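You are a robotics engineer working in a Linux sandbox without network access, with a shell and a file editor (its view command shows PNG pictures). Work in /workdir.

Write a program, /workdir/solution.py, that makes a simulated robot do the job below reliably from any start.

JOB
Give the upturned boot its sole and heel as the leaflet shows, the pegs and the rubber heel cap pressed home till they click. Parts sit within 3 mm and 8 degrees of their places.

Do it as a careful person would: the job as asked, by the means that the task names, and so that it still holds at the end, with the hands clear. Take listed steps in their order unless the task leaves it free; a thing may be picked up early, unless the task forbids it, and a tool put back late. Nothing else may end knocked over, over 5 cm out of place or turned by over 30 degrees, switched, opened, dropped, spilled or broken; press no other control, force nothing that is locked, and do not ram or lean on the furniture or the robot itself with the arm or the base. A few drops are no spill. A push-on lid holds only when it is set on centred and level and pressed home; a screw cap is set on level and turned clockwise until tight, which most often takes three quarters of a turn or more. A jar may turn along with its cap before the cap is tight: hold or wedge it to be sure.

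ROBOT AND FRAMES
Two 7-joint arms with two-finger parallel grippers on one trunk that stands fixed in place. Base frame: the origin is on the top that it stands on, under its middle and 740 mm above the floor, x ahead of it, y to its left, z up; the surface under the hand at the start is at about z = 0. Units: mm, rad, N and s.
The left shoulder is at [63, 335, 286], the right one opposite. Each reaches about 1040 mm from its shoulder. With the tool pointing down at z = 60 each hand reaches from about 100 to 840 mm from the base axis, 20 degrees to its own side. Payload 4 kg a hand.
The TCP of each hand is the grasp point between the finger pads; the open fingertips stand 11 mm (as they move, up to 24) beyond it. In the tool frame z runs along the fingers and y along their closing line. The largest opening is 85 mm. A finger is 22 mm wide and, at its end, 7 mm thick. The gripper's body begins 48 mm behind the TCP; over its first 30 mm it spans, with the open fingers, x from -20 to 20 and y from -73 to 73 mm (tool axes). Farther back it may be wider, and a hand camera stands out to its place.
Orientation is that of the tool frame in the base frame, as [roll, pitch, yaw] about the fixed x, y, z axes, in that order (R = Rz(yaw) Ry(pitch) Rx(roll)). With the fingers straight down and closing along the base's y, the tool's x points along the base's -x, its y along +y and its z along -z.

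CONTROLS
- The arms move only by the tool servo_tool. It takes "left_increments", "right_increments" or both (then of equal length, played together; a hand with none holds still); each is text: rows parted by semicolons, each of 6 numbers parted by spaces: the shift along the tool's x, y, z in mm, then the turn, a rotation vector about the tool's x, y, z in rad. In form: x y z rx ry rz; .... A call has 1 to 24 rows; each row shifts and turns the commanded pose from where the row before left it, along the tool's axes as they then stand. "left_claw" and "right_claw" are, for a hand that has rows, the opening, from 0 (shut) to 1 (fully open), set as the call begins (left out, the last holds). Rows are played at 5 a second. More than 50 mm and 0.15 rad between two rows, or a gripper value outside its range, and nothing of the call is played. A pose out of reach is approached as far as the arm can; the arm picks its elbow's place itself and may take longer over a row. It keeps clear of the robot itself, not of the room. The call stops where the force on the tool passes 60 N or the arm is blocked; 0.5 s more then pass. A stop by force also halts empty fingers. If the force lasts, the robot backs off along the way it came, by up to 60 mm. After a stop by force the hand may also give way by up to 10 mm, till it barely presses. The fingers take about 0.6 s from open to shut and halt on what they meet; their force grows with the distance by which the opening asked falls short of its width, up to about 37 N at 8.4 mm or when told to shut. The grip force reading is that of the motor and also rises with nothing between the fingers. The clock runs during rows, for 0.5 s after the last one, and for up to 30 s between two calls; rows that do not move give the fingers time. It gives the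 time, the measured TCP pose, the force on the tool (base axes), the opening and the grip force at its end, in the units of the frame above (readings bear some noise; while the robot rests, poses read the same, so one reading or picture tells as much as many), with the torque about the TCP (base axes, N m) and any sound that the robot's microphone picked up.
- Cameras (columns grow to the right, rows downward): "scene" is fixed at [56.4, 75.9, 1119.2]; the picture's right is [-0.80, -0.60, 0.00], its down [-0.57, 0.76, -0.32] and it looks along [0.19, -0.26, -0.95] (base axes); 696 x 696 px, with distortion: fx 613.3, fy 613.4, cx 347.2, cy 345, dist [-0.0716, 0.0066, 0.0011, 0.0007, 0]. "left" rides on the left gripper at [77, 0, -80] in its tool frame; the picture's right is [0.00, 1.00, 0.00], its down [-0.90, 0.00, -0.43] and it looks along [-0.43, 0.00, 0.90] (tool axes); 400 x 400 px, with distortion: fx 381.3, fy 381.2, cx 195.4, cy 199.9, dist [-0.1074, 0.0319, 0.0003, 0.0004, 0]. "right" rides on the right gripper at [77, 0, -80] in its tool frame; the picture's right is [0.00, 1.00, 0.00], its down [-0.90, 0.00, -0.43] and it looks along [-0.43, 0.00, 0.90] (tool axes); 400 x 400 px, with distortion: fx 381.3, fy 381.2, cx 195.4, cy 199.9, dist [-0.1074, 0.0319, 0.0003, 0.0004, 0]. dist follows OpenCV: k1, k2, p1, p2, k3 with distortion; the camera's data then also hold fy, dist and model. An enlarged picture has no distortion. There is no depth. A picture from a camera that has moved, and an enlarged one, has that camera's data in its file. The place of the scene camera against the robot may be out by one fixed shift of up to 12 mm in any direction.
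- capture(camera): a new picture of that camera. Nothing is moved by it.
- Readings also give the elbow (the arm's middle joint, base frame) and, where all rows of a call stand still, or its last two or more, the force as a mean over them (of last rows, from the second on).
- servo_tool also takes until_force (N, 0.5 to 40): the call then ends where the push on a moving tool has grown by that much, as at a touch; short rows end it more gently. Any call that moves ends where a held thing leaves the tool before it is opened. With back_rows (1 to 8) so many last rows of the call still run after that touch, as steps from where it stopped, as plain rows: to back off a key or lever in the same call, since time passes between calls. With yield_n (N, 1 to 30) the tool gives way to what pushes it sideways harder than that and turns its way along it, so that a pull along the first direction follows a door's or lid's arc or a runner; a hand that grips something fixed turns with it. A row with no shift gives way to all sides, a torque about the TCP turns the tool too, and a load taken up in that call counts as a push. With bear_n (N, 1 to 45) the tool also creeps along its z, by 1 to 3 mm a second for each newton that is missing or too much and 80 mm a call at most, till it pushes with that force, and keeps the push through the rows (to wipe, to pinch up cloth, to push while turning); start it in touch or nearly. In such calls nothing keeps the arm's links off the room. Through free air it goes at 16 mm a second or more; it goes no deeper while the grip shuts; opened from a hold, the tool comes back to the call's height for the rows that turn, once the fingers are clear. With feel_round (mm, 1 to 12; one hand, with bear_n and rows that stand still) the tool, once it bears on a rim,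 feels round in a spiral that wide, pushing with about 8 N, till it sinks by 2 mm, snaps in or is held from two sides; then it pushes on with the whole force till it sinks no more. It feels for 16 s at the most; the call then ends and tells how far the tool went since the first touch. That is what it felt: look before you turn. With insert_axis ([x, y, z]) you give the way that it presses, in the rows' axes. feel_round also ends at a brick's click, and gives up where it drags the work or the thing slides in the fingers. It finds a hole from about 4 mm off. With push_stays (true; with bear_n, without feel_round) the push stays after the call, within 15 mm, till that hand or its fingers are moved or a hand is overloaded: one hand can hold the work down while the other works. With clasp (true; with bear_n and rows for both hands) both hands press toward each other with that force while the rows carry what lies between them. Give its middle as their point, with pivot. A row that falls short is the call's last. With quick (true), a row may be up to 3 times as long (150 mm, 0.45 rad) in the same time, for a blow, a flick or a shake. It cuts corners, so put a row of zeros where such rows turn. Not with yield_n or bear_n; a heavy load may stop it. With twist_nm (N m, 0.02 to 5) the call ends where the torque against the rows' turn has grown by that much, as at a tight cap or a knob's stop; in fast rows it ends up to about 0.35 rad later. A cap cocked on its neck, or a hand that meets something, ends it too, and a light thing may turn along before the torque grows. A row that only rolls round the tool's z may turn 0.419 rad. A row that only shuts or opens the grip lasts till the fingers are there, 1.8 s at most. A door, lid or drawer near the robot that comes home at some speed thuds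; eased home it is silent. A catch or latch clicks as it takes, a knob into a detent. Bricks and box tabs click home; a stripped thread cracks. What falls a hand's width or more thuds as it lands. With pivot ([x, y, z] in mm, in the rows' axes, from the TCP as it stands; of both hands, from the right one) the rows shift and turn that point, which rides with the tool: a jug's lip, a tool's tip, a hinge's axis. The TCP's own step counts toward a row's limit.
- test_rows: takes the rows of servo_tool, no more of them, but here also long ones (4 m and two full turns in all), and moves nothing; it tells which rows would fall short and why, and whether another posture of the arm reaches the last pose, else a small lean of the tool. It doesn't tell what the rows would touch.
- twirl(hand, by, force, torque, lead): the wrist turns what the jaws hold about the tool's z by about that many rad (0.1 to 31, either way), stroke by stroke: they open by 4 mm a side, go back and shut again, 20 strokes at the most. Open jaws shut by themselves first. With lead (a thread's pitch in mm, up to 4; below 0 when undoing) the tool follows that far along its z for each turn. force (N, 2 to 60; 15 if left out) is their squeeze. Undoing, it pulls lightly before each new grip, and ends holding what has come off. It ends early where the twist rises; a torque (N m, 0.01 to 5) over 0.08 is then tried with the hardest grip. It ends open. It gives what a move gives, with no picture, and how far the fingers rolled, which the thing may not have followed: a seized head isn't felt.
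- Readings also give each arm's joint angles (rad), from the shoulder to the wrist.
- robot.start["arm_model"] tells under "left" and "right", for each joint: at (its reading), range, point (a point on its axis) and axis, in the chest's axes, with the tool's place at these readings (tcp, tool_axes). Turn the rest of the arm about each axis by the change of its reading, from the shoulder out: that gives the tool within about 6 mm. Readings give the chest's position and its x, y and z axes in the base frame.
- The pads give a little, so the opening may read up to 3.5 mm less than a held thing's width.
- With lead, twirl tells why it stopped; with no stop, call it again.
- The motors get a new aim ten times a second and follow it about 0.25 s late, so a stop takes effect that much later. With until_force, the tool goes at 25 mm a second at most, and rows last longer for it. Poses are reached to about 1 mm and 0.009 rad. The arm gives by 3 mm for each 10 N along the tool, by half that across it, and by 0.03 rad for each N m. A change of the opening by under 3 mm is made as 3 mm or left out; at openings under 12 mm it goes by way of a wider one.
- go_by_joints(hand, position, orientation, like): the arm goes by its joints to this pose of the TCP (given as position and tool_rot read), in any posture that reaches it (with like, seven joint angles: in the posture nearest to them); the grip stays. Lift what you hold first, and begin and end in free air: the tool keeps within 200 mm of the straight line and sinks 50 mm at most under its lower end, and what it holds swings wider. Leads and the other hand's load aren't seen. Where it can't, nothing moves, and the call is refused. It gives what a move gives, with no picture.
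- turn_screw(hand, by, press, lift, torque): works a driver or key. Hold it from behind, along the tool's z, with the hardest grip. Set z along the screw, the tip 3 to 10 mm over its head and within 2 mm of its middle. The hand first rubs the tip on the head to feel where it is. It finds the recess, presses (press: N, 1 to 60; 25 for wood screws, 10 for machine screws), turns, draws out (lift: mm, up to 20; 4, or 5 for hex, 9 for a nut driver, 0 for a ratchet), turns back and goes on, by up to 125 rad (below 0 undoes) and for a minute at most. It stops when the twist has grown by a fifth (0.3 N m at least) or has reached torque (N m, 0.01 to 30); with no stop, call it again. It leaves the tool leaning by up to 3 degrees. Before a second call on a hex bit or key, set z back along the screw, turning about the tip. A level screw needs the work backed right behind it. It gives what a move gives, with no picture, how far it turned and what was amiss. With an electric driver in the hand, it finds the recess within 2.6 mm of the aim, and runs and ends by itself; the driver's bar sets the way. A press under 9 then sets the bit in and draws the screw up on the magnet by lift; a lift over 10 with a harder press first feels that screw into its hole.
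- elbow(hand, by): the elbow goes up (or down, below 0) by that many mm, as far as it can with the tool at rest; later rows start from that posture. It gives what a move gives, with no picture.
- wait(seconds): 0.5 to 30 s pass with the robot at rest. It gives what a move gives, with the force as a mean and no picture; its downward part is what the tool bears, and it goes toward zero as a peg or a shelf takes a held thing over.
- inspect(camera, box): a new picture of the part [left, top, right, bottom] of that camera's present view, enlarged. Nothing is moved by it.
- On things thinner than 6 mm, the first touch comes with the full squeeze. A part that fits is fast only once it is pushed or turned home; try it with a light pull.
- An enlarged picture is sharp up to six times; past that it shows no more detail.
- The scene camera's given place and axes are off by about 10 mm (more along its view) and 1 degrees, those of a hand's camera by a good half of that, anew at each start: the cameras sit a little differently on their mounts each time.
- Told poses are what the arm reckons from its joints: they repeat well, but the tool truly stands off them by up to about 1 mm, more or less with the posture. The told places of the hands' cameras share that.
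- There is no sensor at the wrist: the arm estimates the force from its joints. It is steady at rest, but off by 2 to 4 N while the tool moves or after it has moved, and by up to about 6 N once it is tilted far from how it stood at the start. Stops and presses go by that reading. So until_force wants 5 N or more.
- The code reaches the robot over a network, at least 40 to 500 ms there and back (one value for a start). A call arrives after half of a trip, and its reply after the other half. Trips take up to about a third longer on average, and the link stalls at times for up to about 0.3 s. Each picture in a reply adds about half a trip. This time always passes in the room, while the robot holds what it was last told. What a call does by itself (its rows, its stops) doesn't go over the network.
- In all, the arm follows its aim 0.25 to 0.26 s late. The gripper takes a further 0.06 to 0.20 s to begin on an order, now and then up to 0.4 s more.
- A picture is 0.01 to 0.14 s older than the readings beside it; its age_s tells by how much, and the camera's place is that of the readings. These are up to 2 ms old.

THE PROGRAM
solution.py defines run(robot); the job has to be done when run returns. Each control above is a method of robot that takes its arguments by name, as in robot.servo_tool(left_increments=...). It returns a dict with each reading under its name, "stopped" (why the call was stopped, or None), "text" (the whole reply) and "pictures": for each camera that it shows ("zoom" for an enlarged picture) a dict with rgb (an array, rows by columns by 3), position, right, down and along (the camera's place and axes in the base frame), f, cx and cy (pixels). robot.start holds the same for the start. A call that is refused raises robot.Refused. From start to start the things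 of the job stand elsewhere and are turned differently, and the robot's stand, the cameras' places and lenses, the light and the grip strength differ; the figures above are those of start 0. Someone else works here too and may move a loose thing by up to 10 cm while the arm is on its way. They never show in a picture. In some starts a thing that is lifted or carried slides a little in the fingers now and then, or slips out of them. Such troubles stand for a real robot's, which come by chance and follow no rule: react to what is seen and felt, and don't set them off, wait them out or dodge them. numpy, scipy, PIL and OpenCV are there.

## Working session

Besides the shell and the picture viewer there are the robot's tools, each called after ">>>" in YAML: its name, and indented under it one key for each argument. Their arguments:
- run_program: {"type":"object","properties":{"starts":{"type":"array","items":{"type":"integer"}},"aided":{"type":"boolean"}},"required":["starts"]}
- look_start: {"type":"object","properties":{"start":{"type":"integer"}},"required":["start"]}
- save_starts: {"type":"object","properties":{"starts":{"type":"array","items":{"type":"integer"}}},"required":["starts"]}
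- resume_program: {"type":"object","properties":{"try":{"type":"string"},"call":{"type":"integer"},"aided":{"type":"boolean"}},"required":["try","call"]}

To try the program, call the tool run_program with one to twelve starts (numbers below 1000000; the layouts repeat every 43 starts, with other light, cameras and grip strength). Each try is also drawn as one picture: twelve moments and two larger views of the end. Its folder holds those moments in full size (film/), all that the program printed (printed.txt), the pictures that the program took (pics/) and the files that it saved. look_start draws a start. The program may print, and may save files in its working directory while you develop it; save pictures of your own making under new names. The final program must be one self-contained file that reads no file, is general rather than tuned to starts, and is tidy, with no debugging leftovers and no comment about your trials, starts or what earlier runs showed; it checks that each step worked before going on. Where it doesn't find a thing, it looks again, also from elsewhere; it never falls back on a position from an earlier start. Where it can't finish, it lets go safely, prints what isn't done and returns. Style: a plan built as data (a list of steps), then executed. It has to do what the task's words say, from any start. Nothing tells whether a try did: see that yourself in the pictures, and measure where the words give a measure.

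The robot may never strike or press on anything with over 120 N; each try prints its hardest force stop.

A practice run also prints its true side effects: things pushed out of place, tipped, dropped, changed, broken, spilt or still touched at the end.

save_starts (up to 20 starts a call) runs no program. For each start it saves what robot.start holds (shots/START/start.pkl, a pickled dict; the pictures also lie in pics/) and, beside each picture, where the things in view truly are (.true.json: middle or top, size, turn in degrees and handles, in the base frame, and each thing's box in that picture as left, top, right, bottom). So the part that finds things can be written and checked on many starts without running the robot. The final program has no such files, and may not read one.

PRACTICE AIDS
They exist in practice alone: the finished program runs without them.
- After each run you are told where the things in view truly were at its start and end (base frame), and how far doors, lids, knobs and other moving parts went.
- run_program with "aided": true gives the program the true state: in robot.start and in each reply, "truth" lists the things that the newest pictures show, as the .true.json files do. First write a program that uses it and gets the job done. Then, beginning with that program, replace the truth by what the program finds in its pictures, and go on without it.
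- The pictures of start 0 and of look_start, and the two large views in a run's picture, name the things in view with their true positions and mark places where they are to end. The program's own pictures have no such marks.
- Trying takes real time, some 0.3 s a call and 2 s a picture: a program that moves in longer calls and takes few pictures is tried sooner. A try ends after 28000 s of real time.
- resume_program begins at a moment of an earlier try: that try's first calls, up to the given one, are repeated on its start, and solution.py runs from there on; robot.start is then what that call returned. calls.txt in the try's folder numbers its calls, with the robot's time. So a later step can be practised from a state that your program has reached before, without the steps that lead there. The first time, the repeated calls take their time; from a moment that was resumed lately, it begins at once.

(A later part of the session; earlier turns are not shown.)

```bash
cd /workdir; cat dev/p4_motion.py
```

```text
# -------------------------------------------------------------------------------------------------------------- room

CLUTTER = 42.0          # nothing loose on the table stands higher
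LEAFLET_WIDTH, LEAFLET_DEPTH, LEAFLET_HEIGHT = 420.0, 193.0, 265.0
PAPER = Colour(0.23, 0.08, 0.7, 0.09, 0.3)


class Room:
    """The obstacles: the robot's own stand, the boot, the leaflet, and walls wherever no table top has been seen."""

    def __init__(self, shoulders):
        self.shoulders = shoulders
        self.boot = self.leaflet = self.walls = None
        self.pegs = []
        self.stand = np.array([shoulder[:2] + offset for shoulder in shoulders for offset in ([90, 90], [0, 110])])
        self.table = self.paper_edge = np.empty((0, 2))
        self.space = None

    def note(self, picture):
        """Takes in where a picture shows bare table, and where white paper borders on it."""
        table = np.uint8(picture.table())
        if table.mean() > 0.04:
            sparse = np.zeros(table.shape, bool)
            sparse[::5, ::5] = True
            bare = cv2.erode(table, np.ones((5, 5))) > 0
            border = (cv2.dilate(np.uint8(bare), np.ones((15, 15))) > 0) & (picture.likeness(PAPER) > 0.5)
            self.table = np.vstack([self.table, picture.ground(bare & sparse)[:, :2]])
            self.paper_edge = np.vstack([self.paper_edge, picture.ground(border)[:, :2]])
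        cells = np.uint8(np.histogram2d(*self.table.T, [np.arange(-900, 901, 10)] * 2)[0] > 0)
        self.space = 10 * cv2.distanceTransform(cv2.morphologyEx(cells, cv2.MORPH_CLOSE, np.ones((3, 3))), cv2.DIST_L2, 3)
        if self.boot is not None:
            ahead = heading(self.boot) + np.pi / 2
            angles = ahead + np.arange(-20, 115, 5) * DEGREE
            normals = np.c_[np.cos(angles), np.sin(angles)]
            self.leaflet = self.find_leaflet(ahead) or self.leaflet
            offsets = np.sort(np.vstack([self.table] + 8 * [self.stand]) @ normals.T, axis=0)[-8]
            if self.leaflet is not None:
                frame, right, left = self.leaflet
                back = apply(frame, (LEAFLET_DEPTH - 20, (right + left) / 2, 0))
                offsets = np.maximum(offsets, normals @ back[:2])
            self.walls = normals, offsets

    def find_leaflet(self, ahead):
        """The frame of the leaflet's lower edge, which is the first long white edge behind the boot, and its ends."""
        lines = []
        for yaw in ahead + np.arange(-25, 26) * DEGREE:
            frame = move(*self.boot[:2, 3], yaw=yaw)
            depth, side = ((self.paper_edge - frame[:2, 3]) @ frame[:2, :2]).T
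            cells = np.histogram2d(depth, side, [np.arange(100, 480, 4), np.arange(-700, 500, 10)])[0] > 0
            runs = (cells[1:] | cells[:-1]).sum(1)
            lines += [(101 + 4 * index, run, frame) for index, run in enumerate(runs) if run >= 13]
        if not lines:
            return None
        nearest = min(line[0] for line in lines)
        depth, _, frame = max((line for line in lines if line[0] < nearest + 110), key=lambda line: line[1])
        frame = frame @ move(x=depth)
        depth, side = ((self.paper_edge - frame[:2, 3]) @ frame[:2, :2]).T
        start, middle, end = np.percentile(side[np.abs(depth) < 5], [3, 50, 97])
        depth, side = ((self.table - frame[:2, 3]) @ frame[:2, :2]).T
        beside = side[(depth > 25) & (depth < 70)]
        right = max(beside[beside < middle].max(initial=-np.inf), min(end - LEAFLET_WIDTH, start) - 10)
        left = min(beside[beside > middle].min(initial=np.inf), max(start + LEAFLET_WIDTH, end) + 10)
        return frame, min(right, left - LEAFLET_WIDTH), max(left, right + LEAFLET_WIDTH)

    def free_space(self, points):
        """How far the bare table reaches round the places under some points."""
        cells = np.clip((points[..., :2] + 900) // 10, 0, len(self.space) - 1).astype(int)
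        return self.space[cells[..., 0], cells[..., 1]]

    def bears(self, points, overhang):
        """Whether a loose thing can lie where these points are: on the table, a board or, with some overhang, the boot."""
        middle, lowest = points.mean(0), points[:, 2].min()
        if lowest < CLUTTER:
            table = cv2.convexHull(np.float32(np.vstack([self.table, self.stand])))
            return self.body_distance(middle[None])[0] > -10 and cv2.pointPolygonTest(table, tuple(middle[:2]), True) > -25
        over_boot = cv2.pointPolygonTest(np.float32(BOOT.outline), tuple(apply(inverse(self.boot), middle)[:2]), True)
        return over_boot > -overhang and lowest < SEAT_HEIGHT + PEG_TOP + 12

    def boot_distance(self, points):
        if self.boot is None:
            return points[:, 2] - 200
        local = apply(inverse(self.boot), points)
        distances = [box_distance(local, (-25, -55, -150), (144, 55, -131)),
                     box_distance(local, (-17, -32, -150), (80, 32, -1)),
                     box_distance(local, (60, -34, -45), (174, 35, 4))]
        distances += [rod_distance(local, (*hole, 0), (*hole, PEG_TOP - 2)) - PEG_RADIUS for hole in self.pegs]
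        return np.min(distances, axis=0)

    def leaflet_distance(self, points):
        if self.leaflet is None:
            return points[:, 2] - LEAFLET_HEIGHT - 10
        frame, right, left = self.leaflet
        x, y, z = apply(inverse(frame), points).T
        face = (z * LEAFLET_DEPTH - x * LEAFLET_HEIGHT) / np.hypot(LEAFLET_DEPTH, LEAFLET_HEIGHT)
        return np.max([face, z - LEAFLET_HEIGHT, right - y, y - left], axis=0) - 10

    def body_distance(self, points):
        """How far points are from the boot and from the robot's own stand."""
        distances = [rod_distance(points, (0, 0, 0), (0, 0, 70)) - 55,
                     box_distance(points, (-120, -42, 80), (62, 42, 135)),
                     rod_distance(points, (0, 0, 100), (-60, 0, 1100)) - 40]
        distances += [rod_distance(points, shoulder * [1, 1, 0], shoulder) - 76 for shoulder in self.shoulders]
        return np.min(distances + [self.boot_distance(points)] * (self.boot is not None), axis=0)

    def distance(self, points):
        """How far points are from the nearest obstacle."""
        distances = [self.body_distance(points), self.boot_distance(points), self.leaflet_distance(points)]
        if self.walls is not None:
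            normals, offsets = self.walls
            distances.append((offsets - points[:, :2] @ normals.T).min(1))
        return np.min(distances, axis=0)


# -------------------------------------------------------------------------------------------------------------- arms

FULL_OPENING = 85.0
CRUISE = 270.0          # height of the TCP on longer ways
Stop = namedtuple("Stop", "tool angles")


class Trouble(Exception):
    """Something did not go as meant; the step in hand has to start over."""


class Refusal(Trouble):
    """The robot did not move."""


class Linkage:
    """The joints of one arm."""

    def __init__(self, model, chest):
        self.zero, (self.low, self.high) = np.array(model["at"]), np.array(model["range"]).T
        self.points, self.axes = np.array(model["point"]) + chest, unit(model["axis"])
        self.tool = pose(Rotation.from_matrix(np.transpose(model["tool_axes"])).as_matrix(), model["tcp"] + chest)
        self.shoulder = np.r_[self.points[0, :2], self.points[1, 2]]

    def forward(self, angles):
        """The tool's pose, and a point on and the axis of each joint."""
        rotation, shift = np.eye(3), np.zeros(3)
        points, axes = np.empty((7, 3)), np.empty((7, 3))
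        for i in range(7):
            points[i], axes[i] = rotation @ self.points[i] + shift, rotation @ self.axes[i]
            rotation = turn(axes[i] * (angles[i] - self.zero[i])) @ rotation
            shift = points[i] - rotation @ self.points[i]
        return pose(rotation, shift) @ self.tool, points, axes

    def solve(self, target):
        """Joint angles that reach a pose with the elbow up and some room left in every joint, or None."""
        wrist = target[:3, 3] - 360 * target[:3, 2] - self.shoulder
        angles = np.array([np.sign(self.axes[0, 2]) * np.arctan2(wrist[1], wrist[0]), 0.6, 0, 1.7, 0, 0.84, 0])
        tool, _, axes = self.forward(angles)
        angles[6] = np.arctan2(np.cross(tool[:3, 0], target[:3, 0]) @ axes[6], tool[:3, 0] @ target[:3, 0])
        spare = np.array([0.1, 0.1, 0.1, 0.06, 0.1, 0.08, 0.2])
        low, high, pull = self.low + spare, self.high - spare, np.array([0, 0, 1e-3, 0, 3e-4, 0, 0])
        low[3] = 0.25
        for _ in range(40):
            angles = np.clip(angles, low, high)
            tool, points, axes = self.forward(angles)
            error = np.r_[(target[:3, 3] - tool[:3, 3]) / 300, cv2.Rodrigues(target[:3, :3] @ tool[:3, :3].T)[0][:, 0]]
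            slopes = np.c_[np.cross(axes, tool[:3, 3] - points) / 300, axes].T
            stiffness, drive = slopes.T @ slopes + np.diag(pull + 2e-4), slopes.T @ error - pull * angles
            step = np.linalg.solve(stiffness, drive)
            free = ~((angles <= low) & (step < 0) | (angles >= high) & (step > 0))
            step[:] = 0
            step[free] = np.linalg.solve(stiffness[np.ix_(free, free)], drive[free])
            if np.abs(step).max() < 1e-3:
                break
            angles = angles + step * min(1, 0.4 / np.abs(step).max())
        return np.clip(angles, low, high) if length(error) < 0.006 else None


def hand_balls(width):
    """Balls (x, y, z, radius) that fill a hand at an opening: the ends of its pads, its fingers, then its body."""
    half, tip = width / 2, fingertip(width)
    balls = [(x, side * (half + 4), tip - 4, 4) for x in (-7, 0, 7) for side in (1, -1)]
    for side in (1, -1):
        balls += [(x, side * (half + 7), tip - back, 7) for x in (-5, 5) for back in (13, 24)]
        balls += [(0, side * (half + 13), tip - 40, 17), (0, side * (32 + half / 2), -62, 21)]
    balls += [(0, 0, -72, 26), (0, 0, -112, 42), (0, 0, -160, 44), (0, 0, -210, 45), (0, 0, -260, 48)]
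    balls += [(83, 0, -95, 24), (52, 0, -110, 20), (58, 25, -153, 27), (58, -25, -153, 27), (-42, 0, -97, 27)]
    return np.array(balls, float)


PAD_BALLS, FINGER_BALLS = 6, 18
NO_BALLS = np.empty((0, 4))


def placed(frame, balls):
    return np.c_[apply(frame, balls[:, :3]), balls[:, 3]]


class Arm:
    """One arm with its hand and camera."""

    def __init__(self, robot, name):
        self.robot, self.name, self.lens = robot, name, Lens()
        self.linkage = Linkage(robot.start["arm_model"][name], np.array(robot.start["chest position"]))
        self.room = self.other = None
        self.read(robot.start)
        self.aim = self.tool
        self.clicked = False            # whether something was heard to snap in, and not to pop out again
        self.load = NO_BALLS            # balls that fill what the hand carries
        self.barred = []                # joint angles that the arm has failed to reach
        self.chance = np.random.default_rng(0)
        self.first_view = Picture(robot.start["pictures"][name], self.lens, self.tool, self.width)
        self.told_mount = inverse(self.tool) @ self.first_view.told        # it differs a little from picture to picture

    def read(self, reply):
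        def reading(key):
            return np.array(reply[f"{self.name}_{key}"])

        self.tool = pose(Rotation.from_euler("xyz", reading("tool_rot")).as_matrix(), reading("position"))
        self.angles, self.width, self.grip_force = reading("joint angles"), float(reading("width")), reading("grip_force")

    @property
    def mount(self):
        return self.told_mount @ self.lens.error

    def balls(self, angles, width, tool=None, loaded=True):
        """Balls that fill the hand, its load and the arm."""
        reckoned, joints, _ = self.linkage.forward(angles)
        links = np.vstack([np.linspace(joints[1], joints[3], 8)[3:], np.linspace(joints[3], joints[5], 7)[1:],
                           [(2 * joints[5] + joints[6]) / 3]])
        hand = placed(reckoned if tool is None else tool, np.vstack([hand_balls(width), self.load[:len(self.load) * loaded]]))
        return np.vstack([hand, np.c_[links, np.full(len(links), 56)]])

    def gaps(self, balls, floor=CLUTTER, alone=False):
        """The gaps between each ball and the room, a level floor and, unless alone, the other arm."""
        gaps = [self.room.distance(balls[:, :3]), balls[:, 2] - floor]
        if not alone:
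            other = self.other.balls(self.other.angles, self.other.width)
            gaps.append((length(balls[:, None, :3] - other[:, :3]) - other[:, 3] - 20).min(1))
        return gaps - balls[:, 3]

    def solve(self, target):
        angles = self.linkage.solve(target)
        return None if angles is None or any(np.abs(angles - other).max() < 0.15 for other in self.barred) else angles

    def posture(self, target, margin=12):
        """Joint angles for a pose in free air, or None."""
        angles = self.solve(target)
        width = self.width if len(self.load) else FULL_OPENING
        return angles if angles is not None and self.gaps(self.balls(angles, width)).min() > margin else None

    def way_clear(self, start, end, least):
        """Whether the arm keeps some gaps while its joints go straight from one posture to another."""
        postures = np.linspace(start, end, int(np.abs(end - start)[:6].sum() / 0.06 + abs(end - start)[6] / 0.2) + 3)
        way = np.array([self.linkage.forward(angles)[0][:3, 3] for angles in postures])
        if rod_distance(way, way[0], way[-1] + 1e-3).max() > 180 or way[:, 2].min() < min(way[[0, -1], 2]) - 40:
            return False
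        return abs(end[0] - start[0]) < 1.7 and all(np.all(self.gaps(self.balls(angles, self.width)) > least)
                                                    for offset in (2, 0, 1, 3) for angles in postures[offset::4])

    def route(self, target):
        """Stops by which the arm gets to a target without touching anything, or None.

        Ways grow from both ends, first straight up and then at random, until two of them can be joined.
        """
        ends = Stop(self.aim, self.angles), Stop(target, self.solve(target))
        if ends[1].angles is None:
            return None
        least = np.minimum(np.minimum(*[self.gaps(self.balls(end.angles, self.width)) for end in ends]) - 3, 10)
        if self.way_clear(self.angles, ends[1].angles, least):
            return ends[1:]
        trees, chance = [[[end]] for end in ends], self.chance
        for trial in range(160):
            own, others = trees[trial % 2], trees[1 - trial % 2]
            way = own[chance.integers(len(own)) * (trial > 5)]
            if trial < 6:
                tool = raised(way[-1].tool, max(CRUISE + 80 * (trial // 2 - 1) - way[-1].tool[2, 3], 30))
            else:
                tool = way[-1].tool @ nudge(gap(way[-1].tool, others[0][0].tool) * chance.uniform(-0.1, 0.4))
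                tool = move(*chance.normal(20 * UP, 60)) @ tool @ move(yaw=chance.normal(0, 0.5))
            stop = Stop(tool, self.solve(tool))
            if stop.angles is not None and self.way_clear(way[-1].angles, stop.angles, least):
                own.append(way + [stop])
                for other in sorted(others, key=lambda other: (len(other) > 1) * length(other[-1].angles - stop.angles))[:3]:
                    if self.way_clear(stop.angles, other[-1].angles, least):
                        return (own[-1] + other[::-1])[::1 - 2 * (trial % 2)][1:]
        return None

    def call(self, control, **arguments):
        try:
            reply = getattr(self.robot, control)(**arguments)
        except self.robot.Refused as refusal:
            raise Refusal(f"the {self.name} arm refused a move: {refusal}") from None
        self.read(reply)
        heard = str(reply.get("heard"))
        self.clicked = "snap" in heard or self.clicked and "pop" not in heard
        return reply

    def swing(self, stop):
        """Goes to a stop by the joints. Tells whether the robot agreed to."""
        try:
            reply = self.call("go_by_joints", hand=self.name, position=stop.tool[:3, 3].tolist(),
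                              orientation=roll_pitch_yaw(stop.tool).tolist(), like=stop.angles.tolist())
        except Refusal:
            return False
        self.aim = self.tool if reply["stopped"] else stop.tool
        if reply["stopped"]:
            raise Trouble(f"the {self.name} arm was stopped on its way: {reply['stopped']}")
        return True

    def reach(self, target):
        """Goes to a pose round the obstacles. Tells whether a way was found.

        A swing that is refused is made in short ones, or else in straight moves.
        """
        route = self.route(target)
        for stop in route or ():
            if not self.swing(stop):
                self.barred.append(stop.angles)
                postures = np.linspace(self.angles, stop.angles, int(np.abs(stop.angles - self.angles).max() / 0.4) + 2)
                for hop in [Stop(self.linkage.forward(angles)[0], angles) for angles in postures[1:-1]] + [stop]:
                    if not self.swing(hop):
                        self.glide(hop.tool)
                    if np.abs(self.angles - hop.angles).max() > 0.4:
                        raise Trouble(f"the {self.name} arm took another posture than was planned")
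                self.barred.pop()
        return route is not None

    def travel(self, target):
        if not any(self.reach(target) for _ in range(5)):
            raise Trouble(f"the {self.name} arm has no free way")

    def line(self, target, step=15.0, rest=0, opening=None, **options):
        """Moves the tool straight to a pose, then rests for some rows. Gives the reply."""
        start, way = self.aim, gap(self.aim, target)
        count = int(np.ceil(max(min(length(way[:3]) / step, 24 - rest), length(way[3:]) / 0.1) - 1e-6))
        poses = [start @ nudge(way * i / count) for i in range(count)] + [target] * (1 + max(rest, count == 0))
        rows = [" ".join(f"{value:.5f}" for value in gap(*pair)) for pair in zip(poses, poses[1:])]
        options[f"{self.name}_increments"] = ";".join(rows)
        if opening is not None:
            options[f"{self.name}_claw"] = min(opening / FULL_OPENING, 1.0)
        reply = self.call("servo_tool", **options)
        self.aim = self.tool if reply["stopped"] else target
        if "now lies on" in str(reply["stopped"]) and count:
            self.aim = start @ nudge(way * (gap(start, self.tool)[:3] @ way[:3]) / (way[:3] @ way[:3]))
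        return reply

    def glide(self, target, step=15.0, **options):
        """A straight move that must meet nothing. Where it ends off its target, the rest is made up once."""
        for tolerance in (2, 5):
            reply = self.line(target, step, **options)
            if reply["stopped"]:
                raise Trouble(f"the {self.name} hand was stopped on its way: {reply['stopped']}")
            if length(gap(self.tool, target)[:3]) < tolerance:
                return
            self.aim = self.tool
        self.barred.append(self.angles)
        raise Trouble(f"the {self.name} hand did not get where it was sent")

    def open(self, width):
        return self.line(self.aim, opening=width, rest=4)

    def look(self, points=None):
        """A picture by the hand's camera: the whole view, or enlarged round some points."""
        data = None
        if points is not None:
            edge, local = len(self.first_view.rgb), apply(inverse(self.tool @ self.mount), points)
            pixels = np.clip(local[:, :2] / np.maximum(local[:, 2:], 1) * self.first_view.focal + self.first_view.centre, 0, edge)
            side = int(max(np.ptp(pixels, axis=0).max() + 16, edge / 6))
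            if side < 0.85 * edge:
                corner = np.clip((pixels.min(0) + pixels.max(0) - side) / 2, 0, edge - side).astype(int)
                data = self.robot.inspect(camera=self.name, box=np.r_[corner, corner + side].tolist())["pictures"]["zoom"]
        data = data or self.robot.capture(camera=self.name)["pictures"][self.name]
        self.told_mount = inverse(self.tool) @ camera_pose(data)
        screens = self.other.balls(self.other.angles, self.other.width), self.room.body_distance
        return Picture(data, self.lens, self.tool, self.width, *screens)

    def viewpoint(self, point, distance, yaw, pitch):
        """The tool's pose from which the camera looks at a point."""
        rotation = downward(yaw, pitch)[:3, :3]
        return pose(rotation, point - rotation @ apply(self.mount, distance * UP))

    def sees(self, tool, point):
        eye = (tool @ self.mount)[:3, 3]
        return self.room.distance(np.linspace(point, eye, 20)[3:]).min() > -5

    def view(self, point, distance, pitches=(20, 0, 40, -20, 55), unlike=UP, margin=12):
        """Takes the camera to the handiest place from which it has a point in view, and not along a given line of
        sight. Tells whether there is one."""
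        choices = []
        for (rank, pitch), yaw in product(enumerate(pitches), heading(self.aim) + np.arange(12) * np.pi / 6):
            tool = self.viewpoint(point, distance, yaw, pitch * DEGREE)
            new = (tool @ self.mount)[:3, 2] @ unlike < np.cos(28 * DEGREE)
            angles = self.posture(tool, margin) if new and self.sees(tool, point) else None
            if angles is not None:
                choices.append((np.abs(angles - self.angles).max() + 0.3 * abs(angles[6]) + 1.5 * rank, tool))
        for _, tool in sorted(choices, key=first)[:6]:
            if self.reach(tool):
                if self.width < FULL_OPENING - 5:
                    self.open(FULL_OPENING)
                return True
        return False
```

```bash
cd /workdir; cat dev/p5_job.py dev/p6_parts.py dev/p8_run.py; cat dev/ed.py dev/lf.sh dev/x_drop.py dev/x_debug.py
```

```text
# --------------------------------------------------------------------------------------------------------- workbench

SURVEY = [("left", move(400, 130, 470) @ downward(0, 10 * DEGREE)),
          ("right", move(310, -280, 470) @ downward(0, 20 * DEGREE)),
          ("left", move(330, 230, 470) @ downward(-90 * DEGREE, 12 * DEGREE)),
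          ("right", move(330, -120, 470) @ downward(0, 10 * DEGREE)),
          ("left", move(250, 100, 470) @ downward(40 * DEGREE, 20 * DEGREE)),
          ("right", move(300, -60, 470) @ downward(60 * DEGREE, 25 * DEGREE))]
# Yaw against the arm's own direction, pitch and distance of the views by which a camera is trued on the boot: three of
# the far ones first, then the near ones, which are like those at work.
FAR_VIEWS = [(0, 25, 300), (0, -5, 220), (-75, 45, 240), (0, 50, 240), (75, 25, 220), (-40, 30, 240), (40, 0, 240)]
NEAR_VIEWS = [(-140, 0, 150), (-90, 25, 160), (-45, 0, 145), (0, 30, 160), (45, 0, 145), (90, 25, 160), (140, 0, 150)]
PARKED = [(180, 310, -8), (270, 330, 0), (400, 400, 10), (380, 660, 40)]        # reach, height and pitch of an idle hand
TABLE_GRID = np.array(list(product(np.arange(-240.0, 640, 80), np.arange(-680.0, 700, 80), [10.0])))
VIEW_DOUBT = doubt(0.3, 0.3, 0.3, 0.002, 0.002, 0.002)      # between two poses of an arm


class Bench:
    """The two arms and what they know of the table."""

    def __init__(self, robot):
        self.robot = robot
        self.left, self.right = Arm(robot, "left"), Arm(robot, "right")
        self.arms = {"left": self.left, "right": self.right}
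        self.room = Room([self.left.linkage.shoulder, self.right.linkage.shoulder])
        for arm, other in ((self.left, self.right), (self.right, self.left)):
            arm.room, arm.other = self.room, other
        self.boots = {}         # the boot's pose as each arm measures it
        self.overviews = []
        self.unseen = TABLE_GRID
        self.searched = []      # where the part that is being looked for is not
        self.active = self.right

    def take_in(self, picture):
        """Learns the boot's place and the room's bounds from a wide picture, and keeps it for finding parts."""
        picture.lens.learn_hue(picture)
        self.overviews.append(picture)
        if self.room.boot is None:
            for hint in spot(BOOT, picture, SEAT_HEIGHT + 5, count=1):
                found = fit(BOOT, [picture], hint.pose, doubt(10, 10, 10, 0.01, 0.01, 0.1), 6)
                if hint.score > 0.55 and found.support > 0.7:
                    self.room.boot = found.pose
        self.room.note(picture)
        clear, inside = picture.sample(cv2.erode(picture.clear, np.ones((25, 25)), borderValue=0), TABLE_GRID[:, None])
        rays = np.linspace(TABLE_GRID, picture.camera[:3, 3], 16)[1:]
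        unhidden = self.room.body_distance(rays.reshape(-1, 3)).reshape(15, -1).min(0) > 0
        seen = TABLE_GRID[(clear[:, 0] > 0.9) & inside[:, 0] & unhidden]
        self.unseen = self.unseen[length(self.unseen[:, None] - seen).min(1, initial=99) > 1]
        return picture

    def explore(self, near):
        """Looks at the nearest stretch of table that has not been seen lately. Tells whether there was one."""
        places = self.unseen[self.room.distance(self.unseen) > -25]
        if len(places):
            nearest = places[np.argmin(length(places - near))]
            self.unseen = self.unseen[length(self.unseen - nearest) > 90]
            arm = self.view(places[length(places - nearest) < 170].mean(0), 380, 40) or self.view(nearest, 300, 30)
            if arm:
                self.take_in(arm.look())
        return len(places) > 0

    def survey(self):
        """Looks over the table from high up. Tells whether the boot and the leaflet were found."""
        for arm in self.arms.values():
            arm.lens.learn_hue(arm.first_view)
        for index, (name, tool) in enumerate(SURVEY):
            arm = self.arms[name]
            if index < 3 or self.room.leaflet is None:
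                if not arm.reach(tool):
                    self.make_way(arm, tool[:3, 3])
                    arm.travel(tool)
                self.take_in(arm.look())
        for arm in self.arms.values():
            self.room.note(arm.first_view)
        return self.room.leaflet is not None

    def redraw(self):
        """Maps the room anew from the wide pictures, which tell places better once the cameras are trued."""
        self.room.table = self.room.paper_edge = np.empty((0, 2))
        for picture in self.overviews + [self.left.first_view, self.right.first_view]:
            self.room.note(picture)

    def make_way(self, arm, *places):
        """Parks the other arm well away from the places where an arm is going to work."""
        self.active, idle = arm, arm.other

        def distance(angles):
            balls = idle.balls(angles, idle.width)
            rods = [(place * [1, 1, 0], place * [1, 1, 0] + 700 * UP) for place in places]
            rods += [(top, arm.linkage.shoulder + 400 * UP) for _, top in rods]
            return min(np.min(rod_distance(balls[:, :3], *rod) - balls[:, 3]) for rod in rods)

        choices = [(min(distance(idle.angles), 260), None)]
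        for yaw, (reach, height, pitch) in product(np.arange(-120, 121, 15), PARKED):
            tool = move(*idle.linkage.shoulder[:2], height, yaw=yaw * DEGREE) @ move(reach) @ downward(0, pitch * DEGREE)
            angles = idle.posture(tool, 25) if choices[0][0] < 240 else None
            if angles is not None:
                choices.append((min(distance(angles), 260) - 12 * np.abs(angles - idle.angles).max() - 10, tool))
        for _, tool in sorted(choices, key=lambda choice: -choice[0]):
            if tool is None or idle.reach(tool):
                return

    def view(self, point, distance, margin=12):
        """Brings a camera to look at a point. Gives its arm, or None."""
        def effort(arm):
            return abs(length(point[:2] - arm.linkage.shoulder[:2]) - 350) + 120 * (arm is not self.active)

        for arm in sorted(self.arms.values(), key=effort):
            self.make_way(arm, point)
            if arm.view(point, distance, margin=margin):
                return arm
        return None

    def true_camera(self, arm):
        """Measures the boot from several sides, which tells both its pose and how the camera sits on the hand."""
        boot, sightings = self.room.boot, []
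        self.make_way(arm, boot[:3, 3], apply(boot, 2 * BOOT.middle))
        outward = np.arctan2(*(boot[:2, 3] - arm.linkage.shoulder[:2])[::-1])
        for view in FAR_VIEWS + NEAR_VIEWS:
            near, (yaw, pitch, distance) = view in NEAR_VIEWS, view
            middle = apply(boot, (40, 0, 0) if near else BOOT.middle)
            tool = arm.viewpoint(middle, distance, outward + yaw * DEGREE, pitch * DEGREE)
            if near != (len(sightings) >= 3) or arm.posture(tool) is None or not arm.reach(tool):
                continue
            picture = arm.look()
            hints = [] if near else spot(BOOT, picture, middle[2], middle, 30, count=1)
            guess, spread = hints[0].pose if hints else boot, 3 if near else 10
            found = fit(BOOT, [picture], guess, doubt(spread, spread, spread, 0.03, 0.03, 0.05), 4 if near else 6)
            if found.support > 0.75:
                sightings.append((picture.told, inverse(picture.camera) @ found.pose, found.doubt + VIEW_DOUBT))
                boot, arm.lens.error = reconcile(sightings, boot)
                self.room.boot = boot
        self.boots[arm.name] = boot
        return len(sightings) >= 5


def reconcile(sightings, boot):
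    """The pose of the level boot and the error of the camera's mount that agree best with sightings of the boot."""
    about = move(*BOOT.middle)

    def unpack(values):
        return move(*values[:3], yaw=values[3]), nudge(values[4:])

    def misfits(values):
        frame, error = unpack(values)
        parts = [np.linalg.solve(np.linalg.cholesky(spread), gap(told @ error @ seen @ about, frame @ about))
                 for told, seen, spread in sightings]
        return np.concatenate(parts + [values[4:] / np.repeat([6, 0.01], 3), [(values[2] - SEAT_HEIGHT) / 0.7]])

    start = np.r_[boot[:3, 3], heading(boot), np.zeros(6)]
    return unpack(least_squares(misfits, start, x_scale=[1, 1, 1, 0.01] + [1] * 3 + [0.01] * 3).x)


# ----------------------------------------------------------------------------------------------------- finding parts

# shape is the part as it shows; side is 1 where it lies right way up and -1 where it lies upside down.
Sighting = namedtuple("Sighting", "shape side pose doubt pictures")
PEDESTAL = 17.0         # height at which the small parts are laid out
TILTS = [(0, 0), (0, 0.3), (0, -0.3), (0.3, 0), (-0.3, 0)]


def corners(shape, frame, margin):
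    """The corners of a box round a posed shape."""
    points = shape.edges(shape.middle + [300, 0, 100])[0]
    return apply(frame, list(product(*zip(points.min(0) - margin, points.max(0) + margin))))


def tilted(shape, frame, **angles):
    return frame @ move(*shape.middle, **angles) @ move(*-shape.middle)


def guesses(shape, level):
    """Poses, with their doubts, in which a plate may lie where its colour was seen."""
    if shape is PEG_BLOCK:
        yield level, doubt(5, 5, 0.3, 0.005, 0.005, 0.1)
    elif shape.arched:
        for pitch, yaw in product((0, -0.3, 0.3), (0, np.pi)):
            yield tilted(shape, level, yaw=yaw, pitch=pitch), doubt(10, 10, 15, 0.25, 0.25, 0.1)
    else:
        yield level, doubt(5, 5, 10, 0.01, 0.01, 0.1)
        for roll, pitch in TILTS:
            yield tilted(shape, level, roll=roll, pitch=pitch), doubt(5, 5, 10, 0.2, 0.2, 0.2)


def readings(shape, picture, point, radius):
    """The ways in which a loose part may lie near a point, by the colours in a picture."""
    if shape is PEG:
        looks = [(LYING_PEG, LYING, doubt(8, 4, 4, 0.1, 0.05, 0.01)), (STANDING_PEG, move(), doubt(4, 4, 5, 0.01, 0.01, 0.01))]
        if point[2] > 100:
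            looks = [(outline, LYING, doubt(3, 4, 4, 0.1, 0.1, 0.01)) for outline in (PEG_ON_BOOT, LYING_PEG)]
        for outline, placing, spread in looks:
            for hint in spot(outline, picture, point[2] + outline.top - 10, point, radius):
                yield from [Sighting(PEG, 1, hint.pose @ placing, spread, [])] * (hint.score > 0.25)
    else:
        for side in (1, -1) if shape.arched else (1,):
            model = shape if side > 0 else shape.reshaped(1, side)
            for hint in spot(model, picture, point[2], point, radius, count=2):
                if hint.score > 0.3:
                    yield from (Sighting(model, side, *guess, []) for guess in guesses(model, hint.pose))


def recognise(room, shape, picture, point, radius):
    """The reading of a picture that its edges bear out best, or None. The likelier readings come first."""
    best, support = None, 0.5 if shape is PEG and point[2] > 100 else 0.7
    for reading in readings(shape, picture, point, radius):
        found = fit(reading.shape, [picture], reading.pose, reading.doubt, 3 + shape.size / 30)
        overhang = shape.size / 2 if len(shape.holes) else 3
        if found.support > support and room.bears(apply(found.pose, reading.shape.inner), overhang):
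            best, support = reading._replace(pose=found.pose), found.support + (0.03 if shape.arched else 0.12)
        if support > 0.93:
            break
    return best


def examine(bench, arm, shape, point):
    """Looks for a loose part near a point, and measures it in an enlarged picture. Gives the sighting or None."""
    rough = recognise(bench.room, shape, bench.take_in(arm.look()), point, 90 if shape.arched or point[2] > 100 else 50)
    if rough is None:
        return None
    picture = arm.look(corners(rough.shape, rough.pose, 10))
    spread = rough.doubt + doubt(0, 0, 0, 0.02, 0.02, 0)
    found = fit(rough.shape, [picture], rough.pose, spread, 3)
    ray = picture.camera[:3, 3] - apply(found.pose, rough.shape.middle)
    lowest = apply(found.pose, rough.shape.inner)[:, 2].min()
    sunk = max((2 if lowest < 100 else SEAT_HEIGHT - 3) - lowest, 0)
    frame = move(*sunk * ray / ray[2]) @ found.pose
    return rough._replace(pose=frame, doubt=spread, pictures=[picture]) if found.support > 0.6 else None


def second_look(arm, found):
    """A small part that has tumbled may lie at any height and slope, which takes a view from another side to tell."""
    shape, _, frame, spread, pictures = found
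    middle = apply(frame, shape.middle)
    ray = unit(middle - pictures[0].camera[:3, 3])
    if shape.arched or not arm.view(middle, 190, unlike=ray):
        return found
    pictures, spread = pictures + [arm.look(corners(shape, frame, 22))], spread + doubt(0, 0, 0, 0.2, 0.2, 0)
    support = 0.6
    for (roll, pitch), depth in product(TILTS, (0, 8, -8)):
        both = fit(shape, pictures, move(*depth * ray) @ tilted(shape, frame, roll=roll, pitch=pitch), spread, 4)
        if both.support > support:
            found, support = found._replace(pose=both.pose, doubt=spread, pictures=pictures), both.support + 0.04
        if support > 0.97:
            break
    return found


def with_side(found):
    """The sighting of a small plate that has tumbled, with the side that it shows: the shank's back has no rib, the
    cap's has holes, and a lift's outline is not quite the same on both sides."""
    shape, _, frame, spread, pictures = found
    if shape is SHANK:
        over = relief(pictures[0], frame @ move(z=2.5), 15, 4.3) < 0.02
    elif shape is CAP:
        over = relief(pictures[0], frame @ move(HOLES[0][0], 0, CAP.top), 1.5, 18) > 0.07
    elif shape in (BROWN_LIFT, CREAM_LIFT, RED_LIFT):
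        right, wrong = (fit(model, pictures, frame, spread, 2).misfit for model in (shape, shape.reshaped(1, -1)))
        over = wrong < 0.85 * right
    else:
        over = False
    return found._replace(shape=shape.reshaped(1, -1), side=-1) if over else found


def leads(bench, shape, places):
    """Points where a plate may lie: the given ones, then what pictures hint at, with new pictures as they run out."""
    height = PEDESTAL + shape.thickness if 40 < shape.size < 100 else max(shape.top, 12)
    read, faint = [], []
    yield from places
    while True:
        unread = [picture for picture in bench.overviews if picture not in read]
        if unread:
            read.append(unread[-1])
            hints = [hint for hint in spot(shape, unread[-1], height) if hint.score > 0.3]
            faint = sorted(faint + [hint for hint in hints if hint.score <= 0.6], key=lambda hint: hint.score)[-5:]
            yield from (apply(hint.pose, shape.middle) for hint in hints if hint.score > 0.6)
        elif faint:
            yield apply(faint.pop().pose, shape.middle)
        elif not bench.explore(places[0] if places else bench.room.boot[:3, 3]):
            return


def search(bench, shape, points):
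    """Looks closely at one point after another until a loose part is found. Gives its sighting or None."""
    for point in points:
        new = all(shape is not sought or length(point - other) > 45 for sought, other in bench.searched)
        if new and bench.room.distance(point[None])[0] > -25:
            arm = bench.view(point, 190 + 0.55 * shape.size)
            bench.searched.append((shape, point))
            found = arm and examine(bench, arm, shape, point)
            if found:
                return found
    return None


def above_block(points):
    return points[..., 2] > 14


def above_hole(points):
    return points[..., 2] > PEG_DEPTH


def peg_in_block(bench):
    """The sighting of a peg that stands in the block, or None."""
    block = search(bench, PEG_BLOCK, leads(bench, PEG_BLOCK, []))
    if block is None:
        return None
    picture, slots = block.pictures[-1], [block.pose @ move(x, 0, 4.0) for x in (-40, 0, 40)]
    likeness = picture.likeness(PEG.colour)
    slots = [slot for slot in slots if picture.sample(likeness, apply(slot, PEG.inner[12:])[:, None])[0].mean() > 0.25]
    slot = max(slots, key=lambda slot: length(slot[:3, 3] - bench.right.linkage.shoulder), default=None)
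    return None if slot is None else Sighting(PEG, 1, slot, doubt(1, 1, 0.7, 0.015, 0.015, 0.01), [])


def locate(bench, shape, places, mistakes):
    """Finds a loose part, first at the places where it was last known to be, but not where it was mistaken twice."""
    bench.searched = [(shape, place) for place in mistakes if np.sum(length(mistakes - place) < 45) > 1]
    if shape is PEG:
        found = (search(bench, PEG, places) or peg_in_block(bench)
                 or search(bench, PEG, leads(bench, LYING_PEG, places)))
    else:
        found = search(bench, shape, leads(bench, shape, places))
    if found is None:
        mistakes.clear()
        bench.unseen = TABLE_GRID
        raise Trouble("it was not found")
    return found
ATTEMPTS = 16


def persist(name, attempt, *arguments):
    """Repeats an attempt until it tells of success."""
    for _ in range(ATTEMPTS):
        try:
            if attempt(*arguments):
                return
        except Trouble as trouble:
            print(f"{name}: {trouble}")
    raise Trouble(f"{name} did not succeed")


def prepare(bench):
    persist("the survey of the table", bench.survey)
    for arm in (bench.left, bench.right):
        try:
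            persist(f"truing the {arm.name} camera", bench.true_camera, arm)
        except Trouble:
            del bench.arms[arm.name]
            bench.active = arm.other
    if not bench.arms:
        raise Trouble("neither camera could be trued on the boot")
    bench.redraw()


def execute(bench, plan):
    """Carries out the steps in their order. Gives the fitter that was at work last, and the steps that are not done."""
    for number, step in enumerate(plan):
        fitter = Fitter(bench, step)
        try:
            persist(step.name, step.work, fitter)
        except Trouble:
            return fitter, plan[number:]
        if step.shape is PEG:
            bench.room.pegs.append(step.seat[:2, 3])
    return fitter, []


def run(robot):
    bench, undone = Bench(robot), PLAN
    try:
        prepare(bench)
        fitter, undone = execute(bench, PLAN)
        fitter.recover()
        if fitter.held is not None:
            fitter.set_down()
        bench.active.line(raised(bench.active.aim, 60), until_force=10)
    except Trouble as trouble:
        print(f"Stopped: {trouble}.")
    print(f"Not done: {', '.join(step.name for step in undone)}." if undone else "The sole and the heel are fitted.")
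def sub(f,a,b):
    import glob
    f=glob.glob(f'/workdir/dev/{f}*.py')[0]
    s=open(f).read(); assert s.count(a)==1,(f,a,s.count(a)); open(f,'w').write(s.replace(a,b))
#!/bin/sh
# lf.sh RUN 'step' from to : condensed log
/workdir/dev/lg.sh $1 "$2" 2000 220 | sed -E 's/err \[[^]]*\]//; s/moved.*//; s/stopped (in row [0-9]+)? ?:/STOP/' | grep -v "opening.: 85\| route " | awk '/ fit/{n++; last=$0; next} {if(n)print "  [" n "]" last; n=0; print}' | sed -E "s/\{'opening': ([0-9.]+)\}/o\1/; s/ +/ /g" | cut -c1-120 | sed -n "${3:-1},${4:-80}p"


# ---- forced drops (practice only)
_DROP=dict(p=1,names='peg',flip='',only='peg')
_truth={}
class _Spy:
    def __init__(s,r): s._r=r
    def __getattr__(s,k):
        v=getattr(s._r,k)
        if k not in ('capture','inspect'): return v
        def f(**a):
            r=v(**a); t=r.get('truth')
            if t is not None:
                _truth['now']=t['things'] if isinstance(t,dict) and 'things' in t else t
                for th in _truth['now']:
                    if 'centre' in th and th['name']!='beech peg' and th['centre'][1]>-600:
                        old=_truth.setdefault('was',{}).get(th['name']); new=np.array(th['centre']); _truth['was'][th['name']]=new
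                        if old is not None and length(old-new)>1.9 and th['name']!=_truth.get('step'): print('MOVED',th['name'],(new-old).round())
            return r
        return f
def _true(step):
    key='peg' if step.shape is PEG else step.name
    try: return ' '.join('%s y%d t%d'%(t['centre'],t['yaw'],t['tilt']) for t in _truth.get('now',[]) if key in t['name'] and 'block' not in t['name'])
    except Exception as e: return str(_truth.get('now'))[:200]
_bring=Fitter.bring
def _br(self):
    arm=self.arm; rng=_truth['rng']
    if not hasattr(self,'_dropped'):
        self._dropped=True
        if rng.random()<_DROP['p'] and __import__('re').search(_DROP['names'],self.step.name):
            def travel(target):
                del arm.travel
                route=arm.route(target)
                if route is None: return arm.travel(target)
                stops=[arm.angles]+[s.angles for s in route]; u=rng.uniform(0.1,0.85)*len(route); k=int(u)
                for s in route[:k]: arm.travel(s.tool)
                tool=arm.linkage.forward(stops[k]+(u-k)*(stops[k+1]-stops[k]))[0]
                t2=raised(tool,15)@move(0,0,0,*rng.normal(0,0.25,2))
                arm.travel(t2 if arm.posture(t2,8) is not None and arm.route(t2) else tool)
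                arm.open(max(arm.width,self.grip.width)+14); arm.open(max(self.grip.width-self.grip.squeeze,0))
                log('  FORCED DROP at',show(arm.tool)); raise Trouble('drop')
            arm.travel=travel
    try: return _bring(self)
    finally: vars(arm).pop('travel',None)
Fitter.bring=_br
_cg0=Fitter.choose_grip
def _cg1(self):
    log('  TRUTH',_true(self.step),'| found',apply(self.found.pose,self.found.shape.middle).round(0),'side',self.found.side); return _cg0(self)
Fitter.choose_grip=_cg1
def experiment(robot):
    _truth['rng']=np.random.default_rng(int(abs(robot.start['pictures']['left']['rgb'].astype(int).sum()))+_DROP.get('seed',0))
    bench=Bench(_Spy(robot)); prepare(bench); bad=[]
    for step in [s for s in PLAN if __import__('re').search(_DROP.get('only',''),s.name)]:
        fitter,undone=execute(bench,[step])
        if undone:
            bad.append(step.name); log('FAILED',step.name)
            try:
                fitter.recover()
                if fitter.held is not None: fitter.set_down()
            except Trouble: pass
            if step.shape is PEG: bench.room.pegs.append(step.seat[:2,3])
    _bi.print('FAILED:',bad)
_locate=locate
def locate(bench,shape,places,mistakes):
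    f=_locate(bench,shape,places,mistakes)
    if _truth.get('flip') is shape:
        _truth['flip']=None; log('  PRETEND OVER'); return f._replace(side=-1)
    return f
_fi0=Fitter.__init__
def _fi1(self,bench,step):
    _fi0(self,bench,step); _truth.get('was',{}).pop(_truth.get('step'),None); _truth['step']=step.name
    if _DROP.get('flip') and __import__('re').search(_DROP['flip'],step.name) and step.work is not Fitter.square_up and 'align' not in step.name: _truth['flip']=step.shape
Fitter.__init__=_fi1
_sd=Fitter.set_down
def _sd1(self):
    self.tumbled=True; return _sd(self)
Fitter.set_down=_sd1


# ---- development harness
import warnings as _w; _w.simplefilter('ignore')
import pickle as _pk, time as _time, traceback as _tb, builtins as _bi
np.set_printoptions(linewidth=200, suppress=True, precision=2)
_log=open('log.txt','w'); _state={'t':0,'calls':0}; _sum=[]
def log(*a): _bi.print(*a,file=_log); _log.flush()
_msgs={}
def print(*a):
    log('>>>',*a); m=' '.join(map(str,a)).replace('fitting the ','').replace('was stopped on its way: stopped','stop').replace('the held thing left the tool','LEFT').replace(' (right hand)','').replace(' (left hand)','')
    if 'returned False' not in m: _msgs.setdefault(m[:64] if 'File' not in m else m[-300:],[]).append(int(_state['t']))
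def show(T): return '(%.2f %.2f %.2f | %.2f %.2f %.2f)'%(*T[:3,3],*np.degrees(Rotation.from_matrix(T[:3,:3]).as_euler('xyz')))
_NAME={id(v):k for k,v in list(globals().items()) if isinstance(v,(Plate,Peg))}
_pics=[]; _fits=[]; _rooms=[]
_pinit=Picture.__init__
def _init(self,data,lens,tool=None,width=None,*a,**k):
    _pinit(self,data,lens,tool,width,*a,**k); self.n=len(_pics)
    _pics.append(dict(data=data,tool=tool,width=width,error=lens.error.copy(),hue=lens.table_hue.copy()))
Picture.__init__=_init
_fit=fit
def fit(shape,picture,guess,guess_doubt,*a,**k):
    f=_fit(shape,picture,guess,guess_doubt,*a,**k)
    _fits.append((_NAME.get(id(shape)),[p.n for p in picture],guess,guess_doubt,tuple(f),[p.lens.error.copy() for p in picture],a[0] if a else 4))
    g=gap(guess@move(*shape.middle),f.pose@move(*shape.middle))
    log('   fit%d %s p%s %s sup %.2f moved %s'%(len(_fits)-1,_NAME.get(id(shape)),[p.n for p in picture],show(f.pose),f.support,g*[1,1,1,57.3,57.3,57.3]))
    return f
_call=Arm.call
def _c(self,control,**a):
    try: r=_call(self,control,**a)
    except Refusal as e:
        print('refused'); log('  REFUSED',e,show(self.tool),self.angles,{k:np.round(v,2) for k,v in a.items() if k in ('position','orientation','like')}); raise
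    self._last=(control,a,r); _state['t']=r['t']; _state['calls']+=1; return r
Arm.call=_c
def _wrap(name):
    f=getattr(Arm,name)
    def g(self,target,*a,**k):
        try: return f(self,target,*a,**k)
        finally:
            if hasattr(self,'_last'):
                c,aa,r=self._last; e=gap(target,self.tool)
                extra=' '.join(l for l in r['text'].split('\n') if not l.startswith(('left_','right_','left joints','right joints','chest','t:','stopped')))
                log('  %s %s t%.0f #%d %s err %s w%.1f/%.0f F%s %s %s %s'%(self.name[0],name,r['t'],_state['calls']+len(_pics)-2,target[:3,3].round(1),e*[1,1,1,57.3,57.3,57.3],self.width,r[self.name+'_grip_force'],np.round(r[self.name+'_ft_force']),{a:(round(float(b),1) if np.isscalar(b) else '') for a,b in k.items() if a!='rest'} or '',(r['stopped'] or '')[:150],extra))
    setattr(Arm,name,g)
_wrap('line'); _wrap('reach')
_route=Arm.route
def _ro(self,target):
    t=_time.time(); r=_route(self,target)
    if r is None or len(r)>3 or _time.time()-t>2: log('   route',self.name,r and len(r),'cpu %.1f'%(_time.time()-t))
    if r is None: _pk.dump((dict(vars(self.room)),{a.name:(a.aim,a.angles,a.width,a.load) for a in (self,self.other)},self.name,target),open('noroute%d.pkl'%min(len(_rooms),3),'wb')); _rooms.append(0)
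    return r
Arm.route=_ro
def _dumpstate(b,name):
    st=dict(call=_state['calls']+len(_pics)-2+_state.get('offset',0),room=dict(vars(b.room)),boots=b.boots,active=b.active.name,unseen=b.unseen,
        overviews=[(_pics[p.n]['data'],'left' if p.lens is b.left.lens else 'right',p.tool,p.width,p.clear.astype(np.float16)) for p in b.overviews],
        arms={n:dict(aim=a.aim,barred=a.barred,lens=dict(vars(a.lens))) for n,a in b.arms.items()})
    _states[name]=st; return st['call']
_states={}
_finit=Fitter.__init__
def _fi(self,bench,step):
    log('STEP',step.name,'call',_dumpstate(bench,step.name)); _finit(self,bench,step)
Fitter.__init__=_fi
def _fa(_f):
    def g(self):
        r=_f(self)
        if not r: print(self.step.name+': attempt returned False')
        return r
    return g
PLAN=[s._replace(work=_fa(s.work)) for s in PLAN]
_fin=Fitter.feel_in
def _fe(self,seat):
    p=_fin(self,seat); d=(p-seat)[:2,3]; log('  depth %.1f'%(seat[2,3]+self.step.entry-(self.arm.tool@self.held)[2,3]))
    if length(d)>0: print(self.step.name+': probe %s'%d.round(1))
    return p
Fitter.feel_in=_fe
_cg=Fitter.choose_grip
def _cgw(self):
    t=_time.time(); out=_cg(self); out and log('  grip',out[0].name,show(out[1].tool),'pitch',out[1].pitch,'cost %.1f'%out[1].cost,'side',self.found.side,'cpu %.1f'%(_time.time()-t)); return out
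Fitter.choose_grip=_cgw
for _n in ('set_down','press','drag_out'):
    def _w(self,_f=getattr(Fitter,_n),_n=_n):
        print(self.step.name+': '+_n); return _f(self)
    setattr(Fitter,_n,_w)
_se=Fitter.settle
def _sew(self):
    r=_se(self)
    if self.step.rim: print(self.step.name+': settle %s'%r)
    return r
Fitter.settle=_sew
class _Proxy:
    def __init__(s,robot,start): s._r=robot; s.start=start
    def __getattr__(s,k): return getattr(s._r,k)
def restore(robot,run,name):
    states,start=_pk.load(open(f'/workdir/runs/{run}/states.pkl','rb')); st=states[name]
    b=Bench(_Proxy(robot,start)); vars(b.room).update(st['room']); b.boots=st['boots']; b.active=b.arms[st['active']]; b.unseen=st['unseen']
    for n,a in b.arms.items():
        if n+'_position' in robot.start: a.read(robot.start)
        a.aim=st['arms'][n]['aim']; a.barred=st['arms'][n]['barred']; vars(a.lens).update(st['arms'][n]['lens'])
    for data,n,tool,width,clear in st['overviews']:
        p=Picture(data,b.arms[n].lens,tool,width); p.clear=np.float32(clear); b.overviews.append(p)
    for a in b.arms.values(): a.call('wait',seconds=0.5)
    _state['start']=start
    return b,PLAN[[s.name for s in PLAN].index(name):]
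def auto(robot,*runs):
    best=[]
    for run in runs:
        states,start=_pk.load(open(f'/workdir/runs/{run}/states.pkl','rb'))
        for name,st in states.items():
            best.append((sum(length(np.array(robot.start[n+'_position'])-st['arms'][n]['aim'][:3,3]) for n in ('left','right') if n+'_position' in robot.start),run,name))
    d,run,name=min(best); _bi.print(run,name,round(d,1))
    return restore(robot,run,name)
ATTEMPTS=12
_run=globals().get('experiment',run)
def run(robot):
    t=_time.time()
    try: _run(robot)
    except Exception: print(_tb.format_exc()[-700:])
    _pk.dump((_pics,_fits),open('debug.pkl','wb')); _pk.dump((_states,_state.get('start',dict(robot.start))),open('states.pkl','wb')); _bi.print(' | '.join('%s @%d%s'%(m,ts[0],'x%d'%len(ts) if len(ts)>1 else '') for m,ts in _msgs.items()))
```

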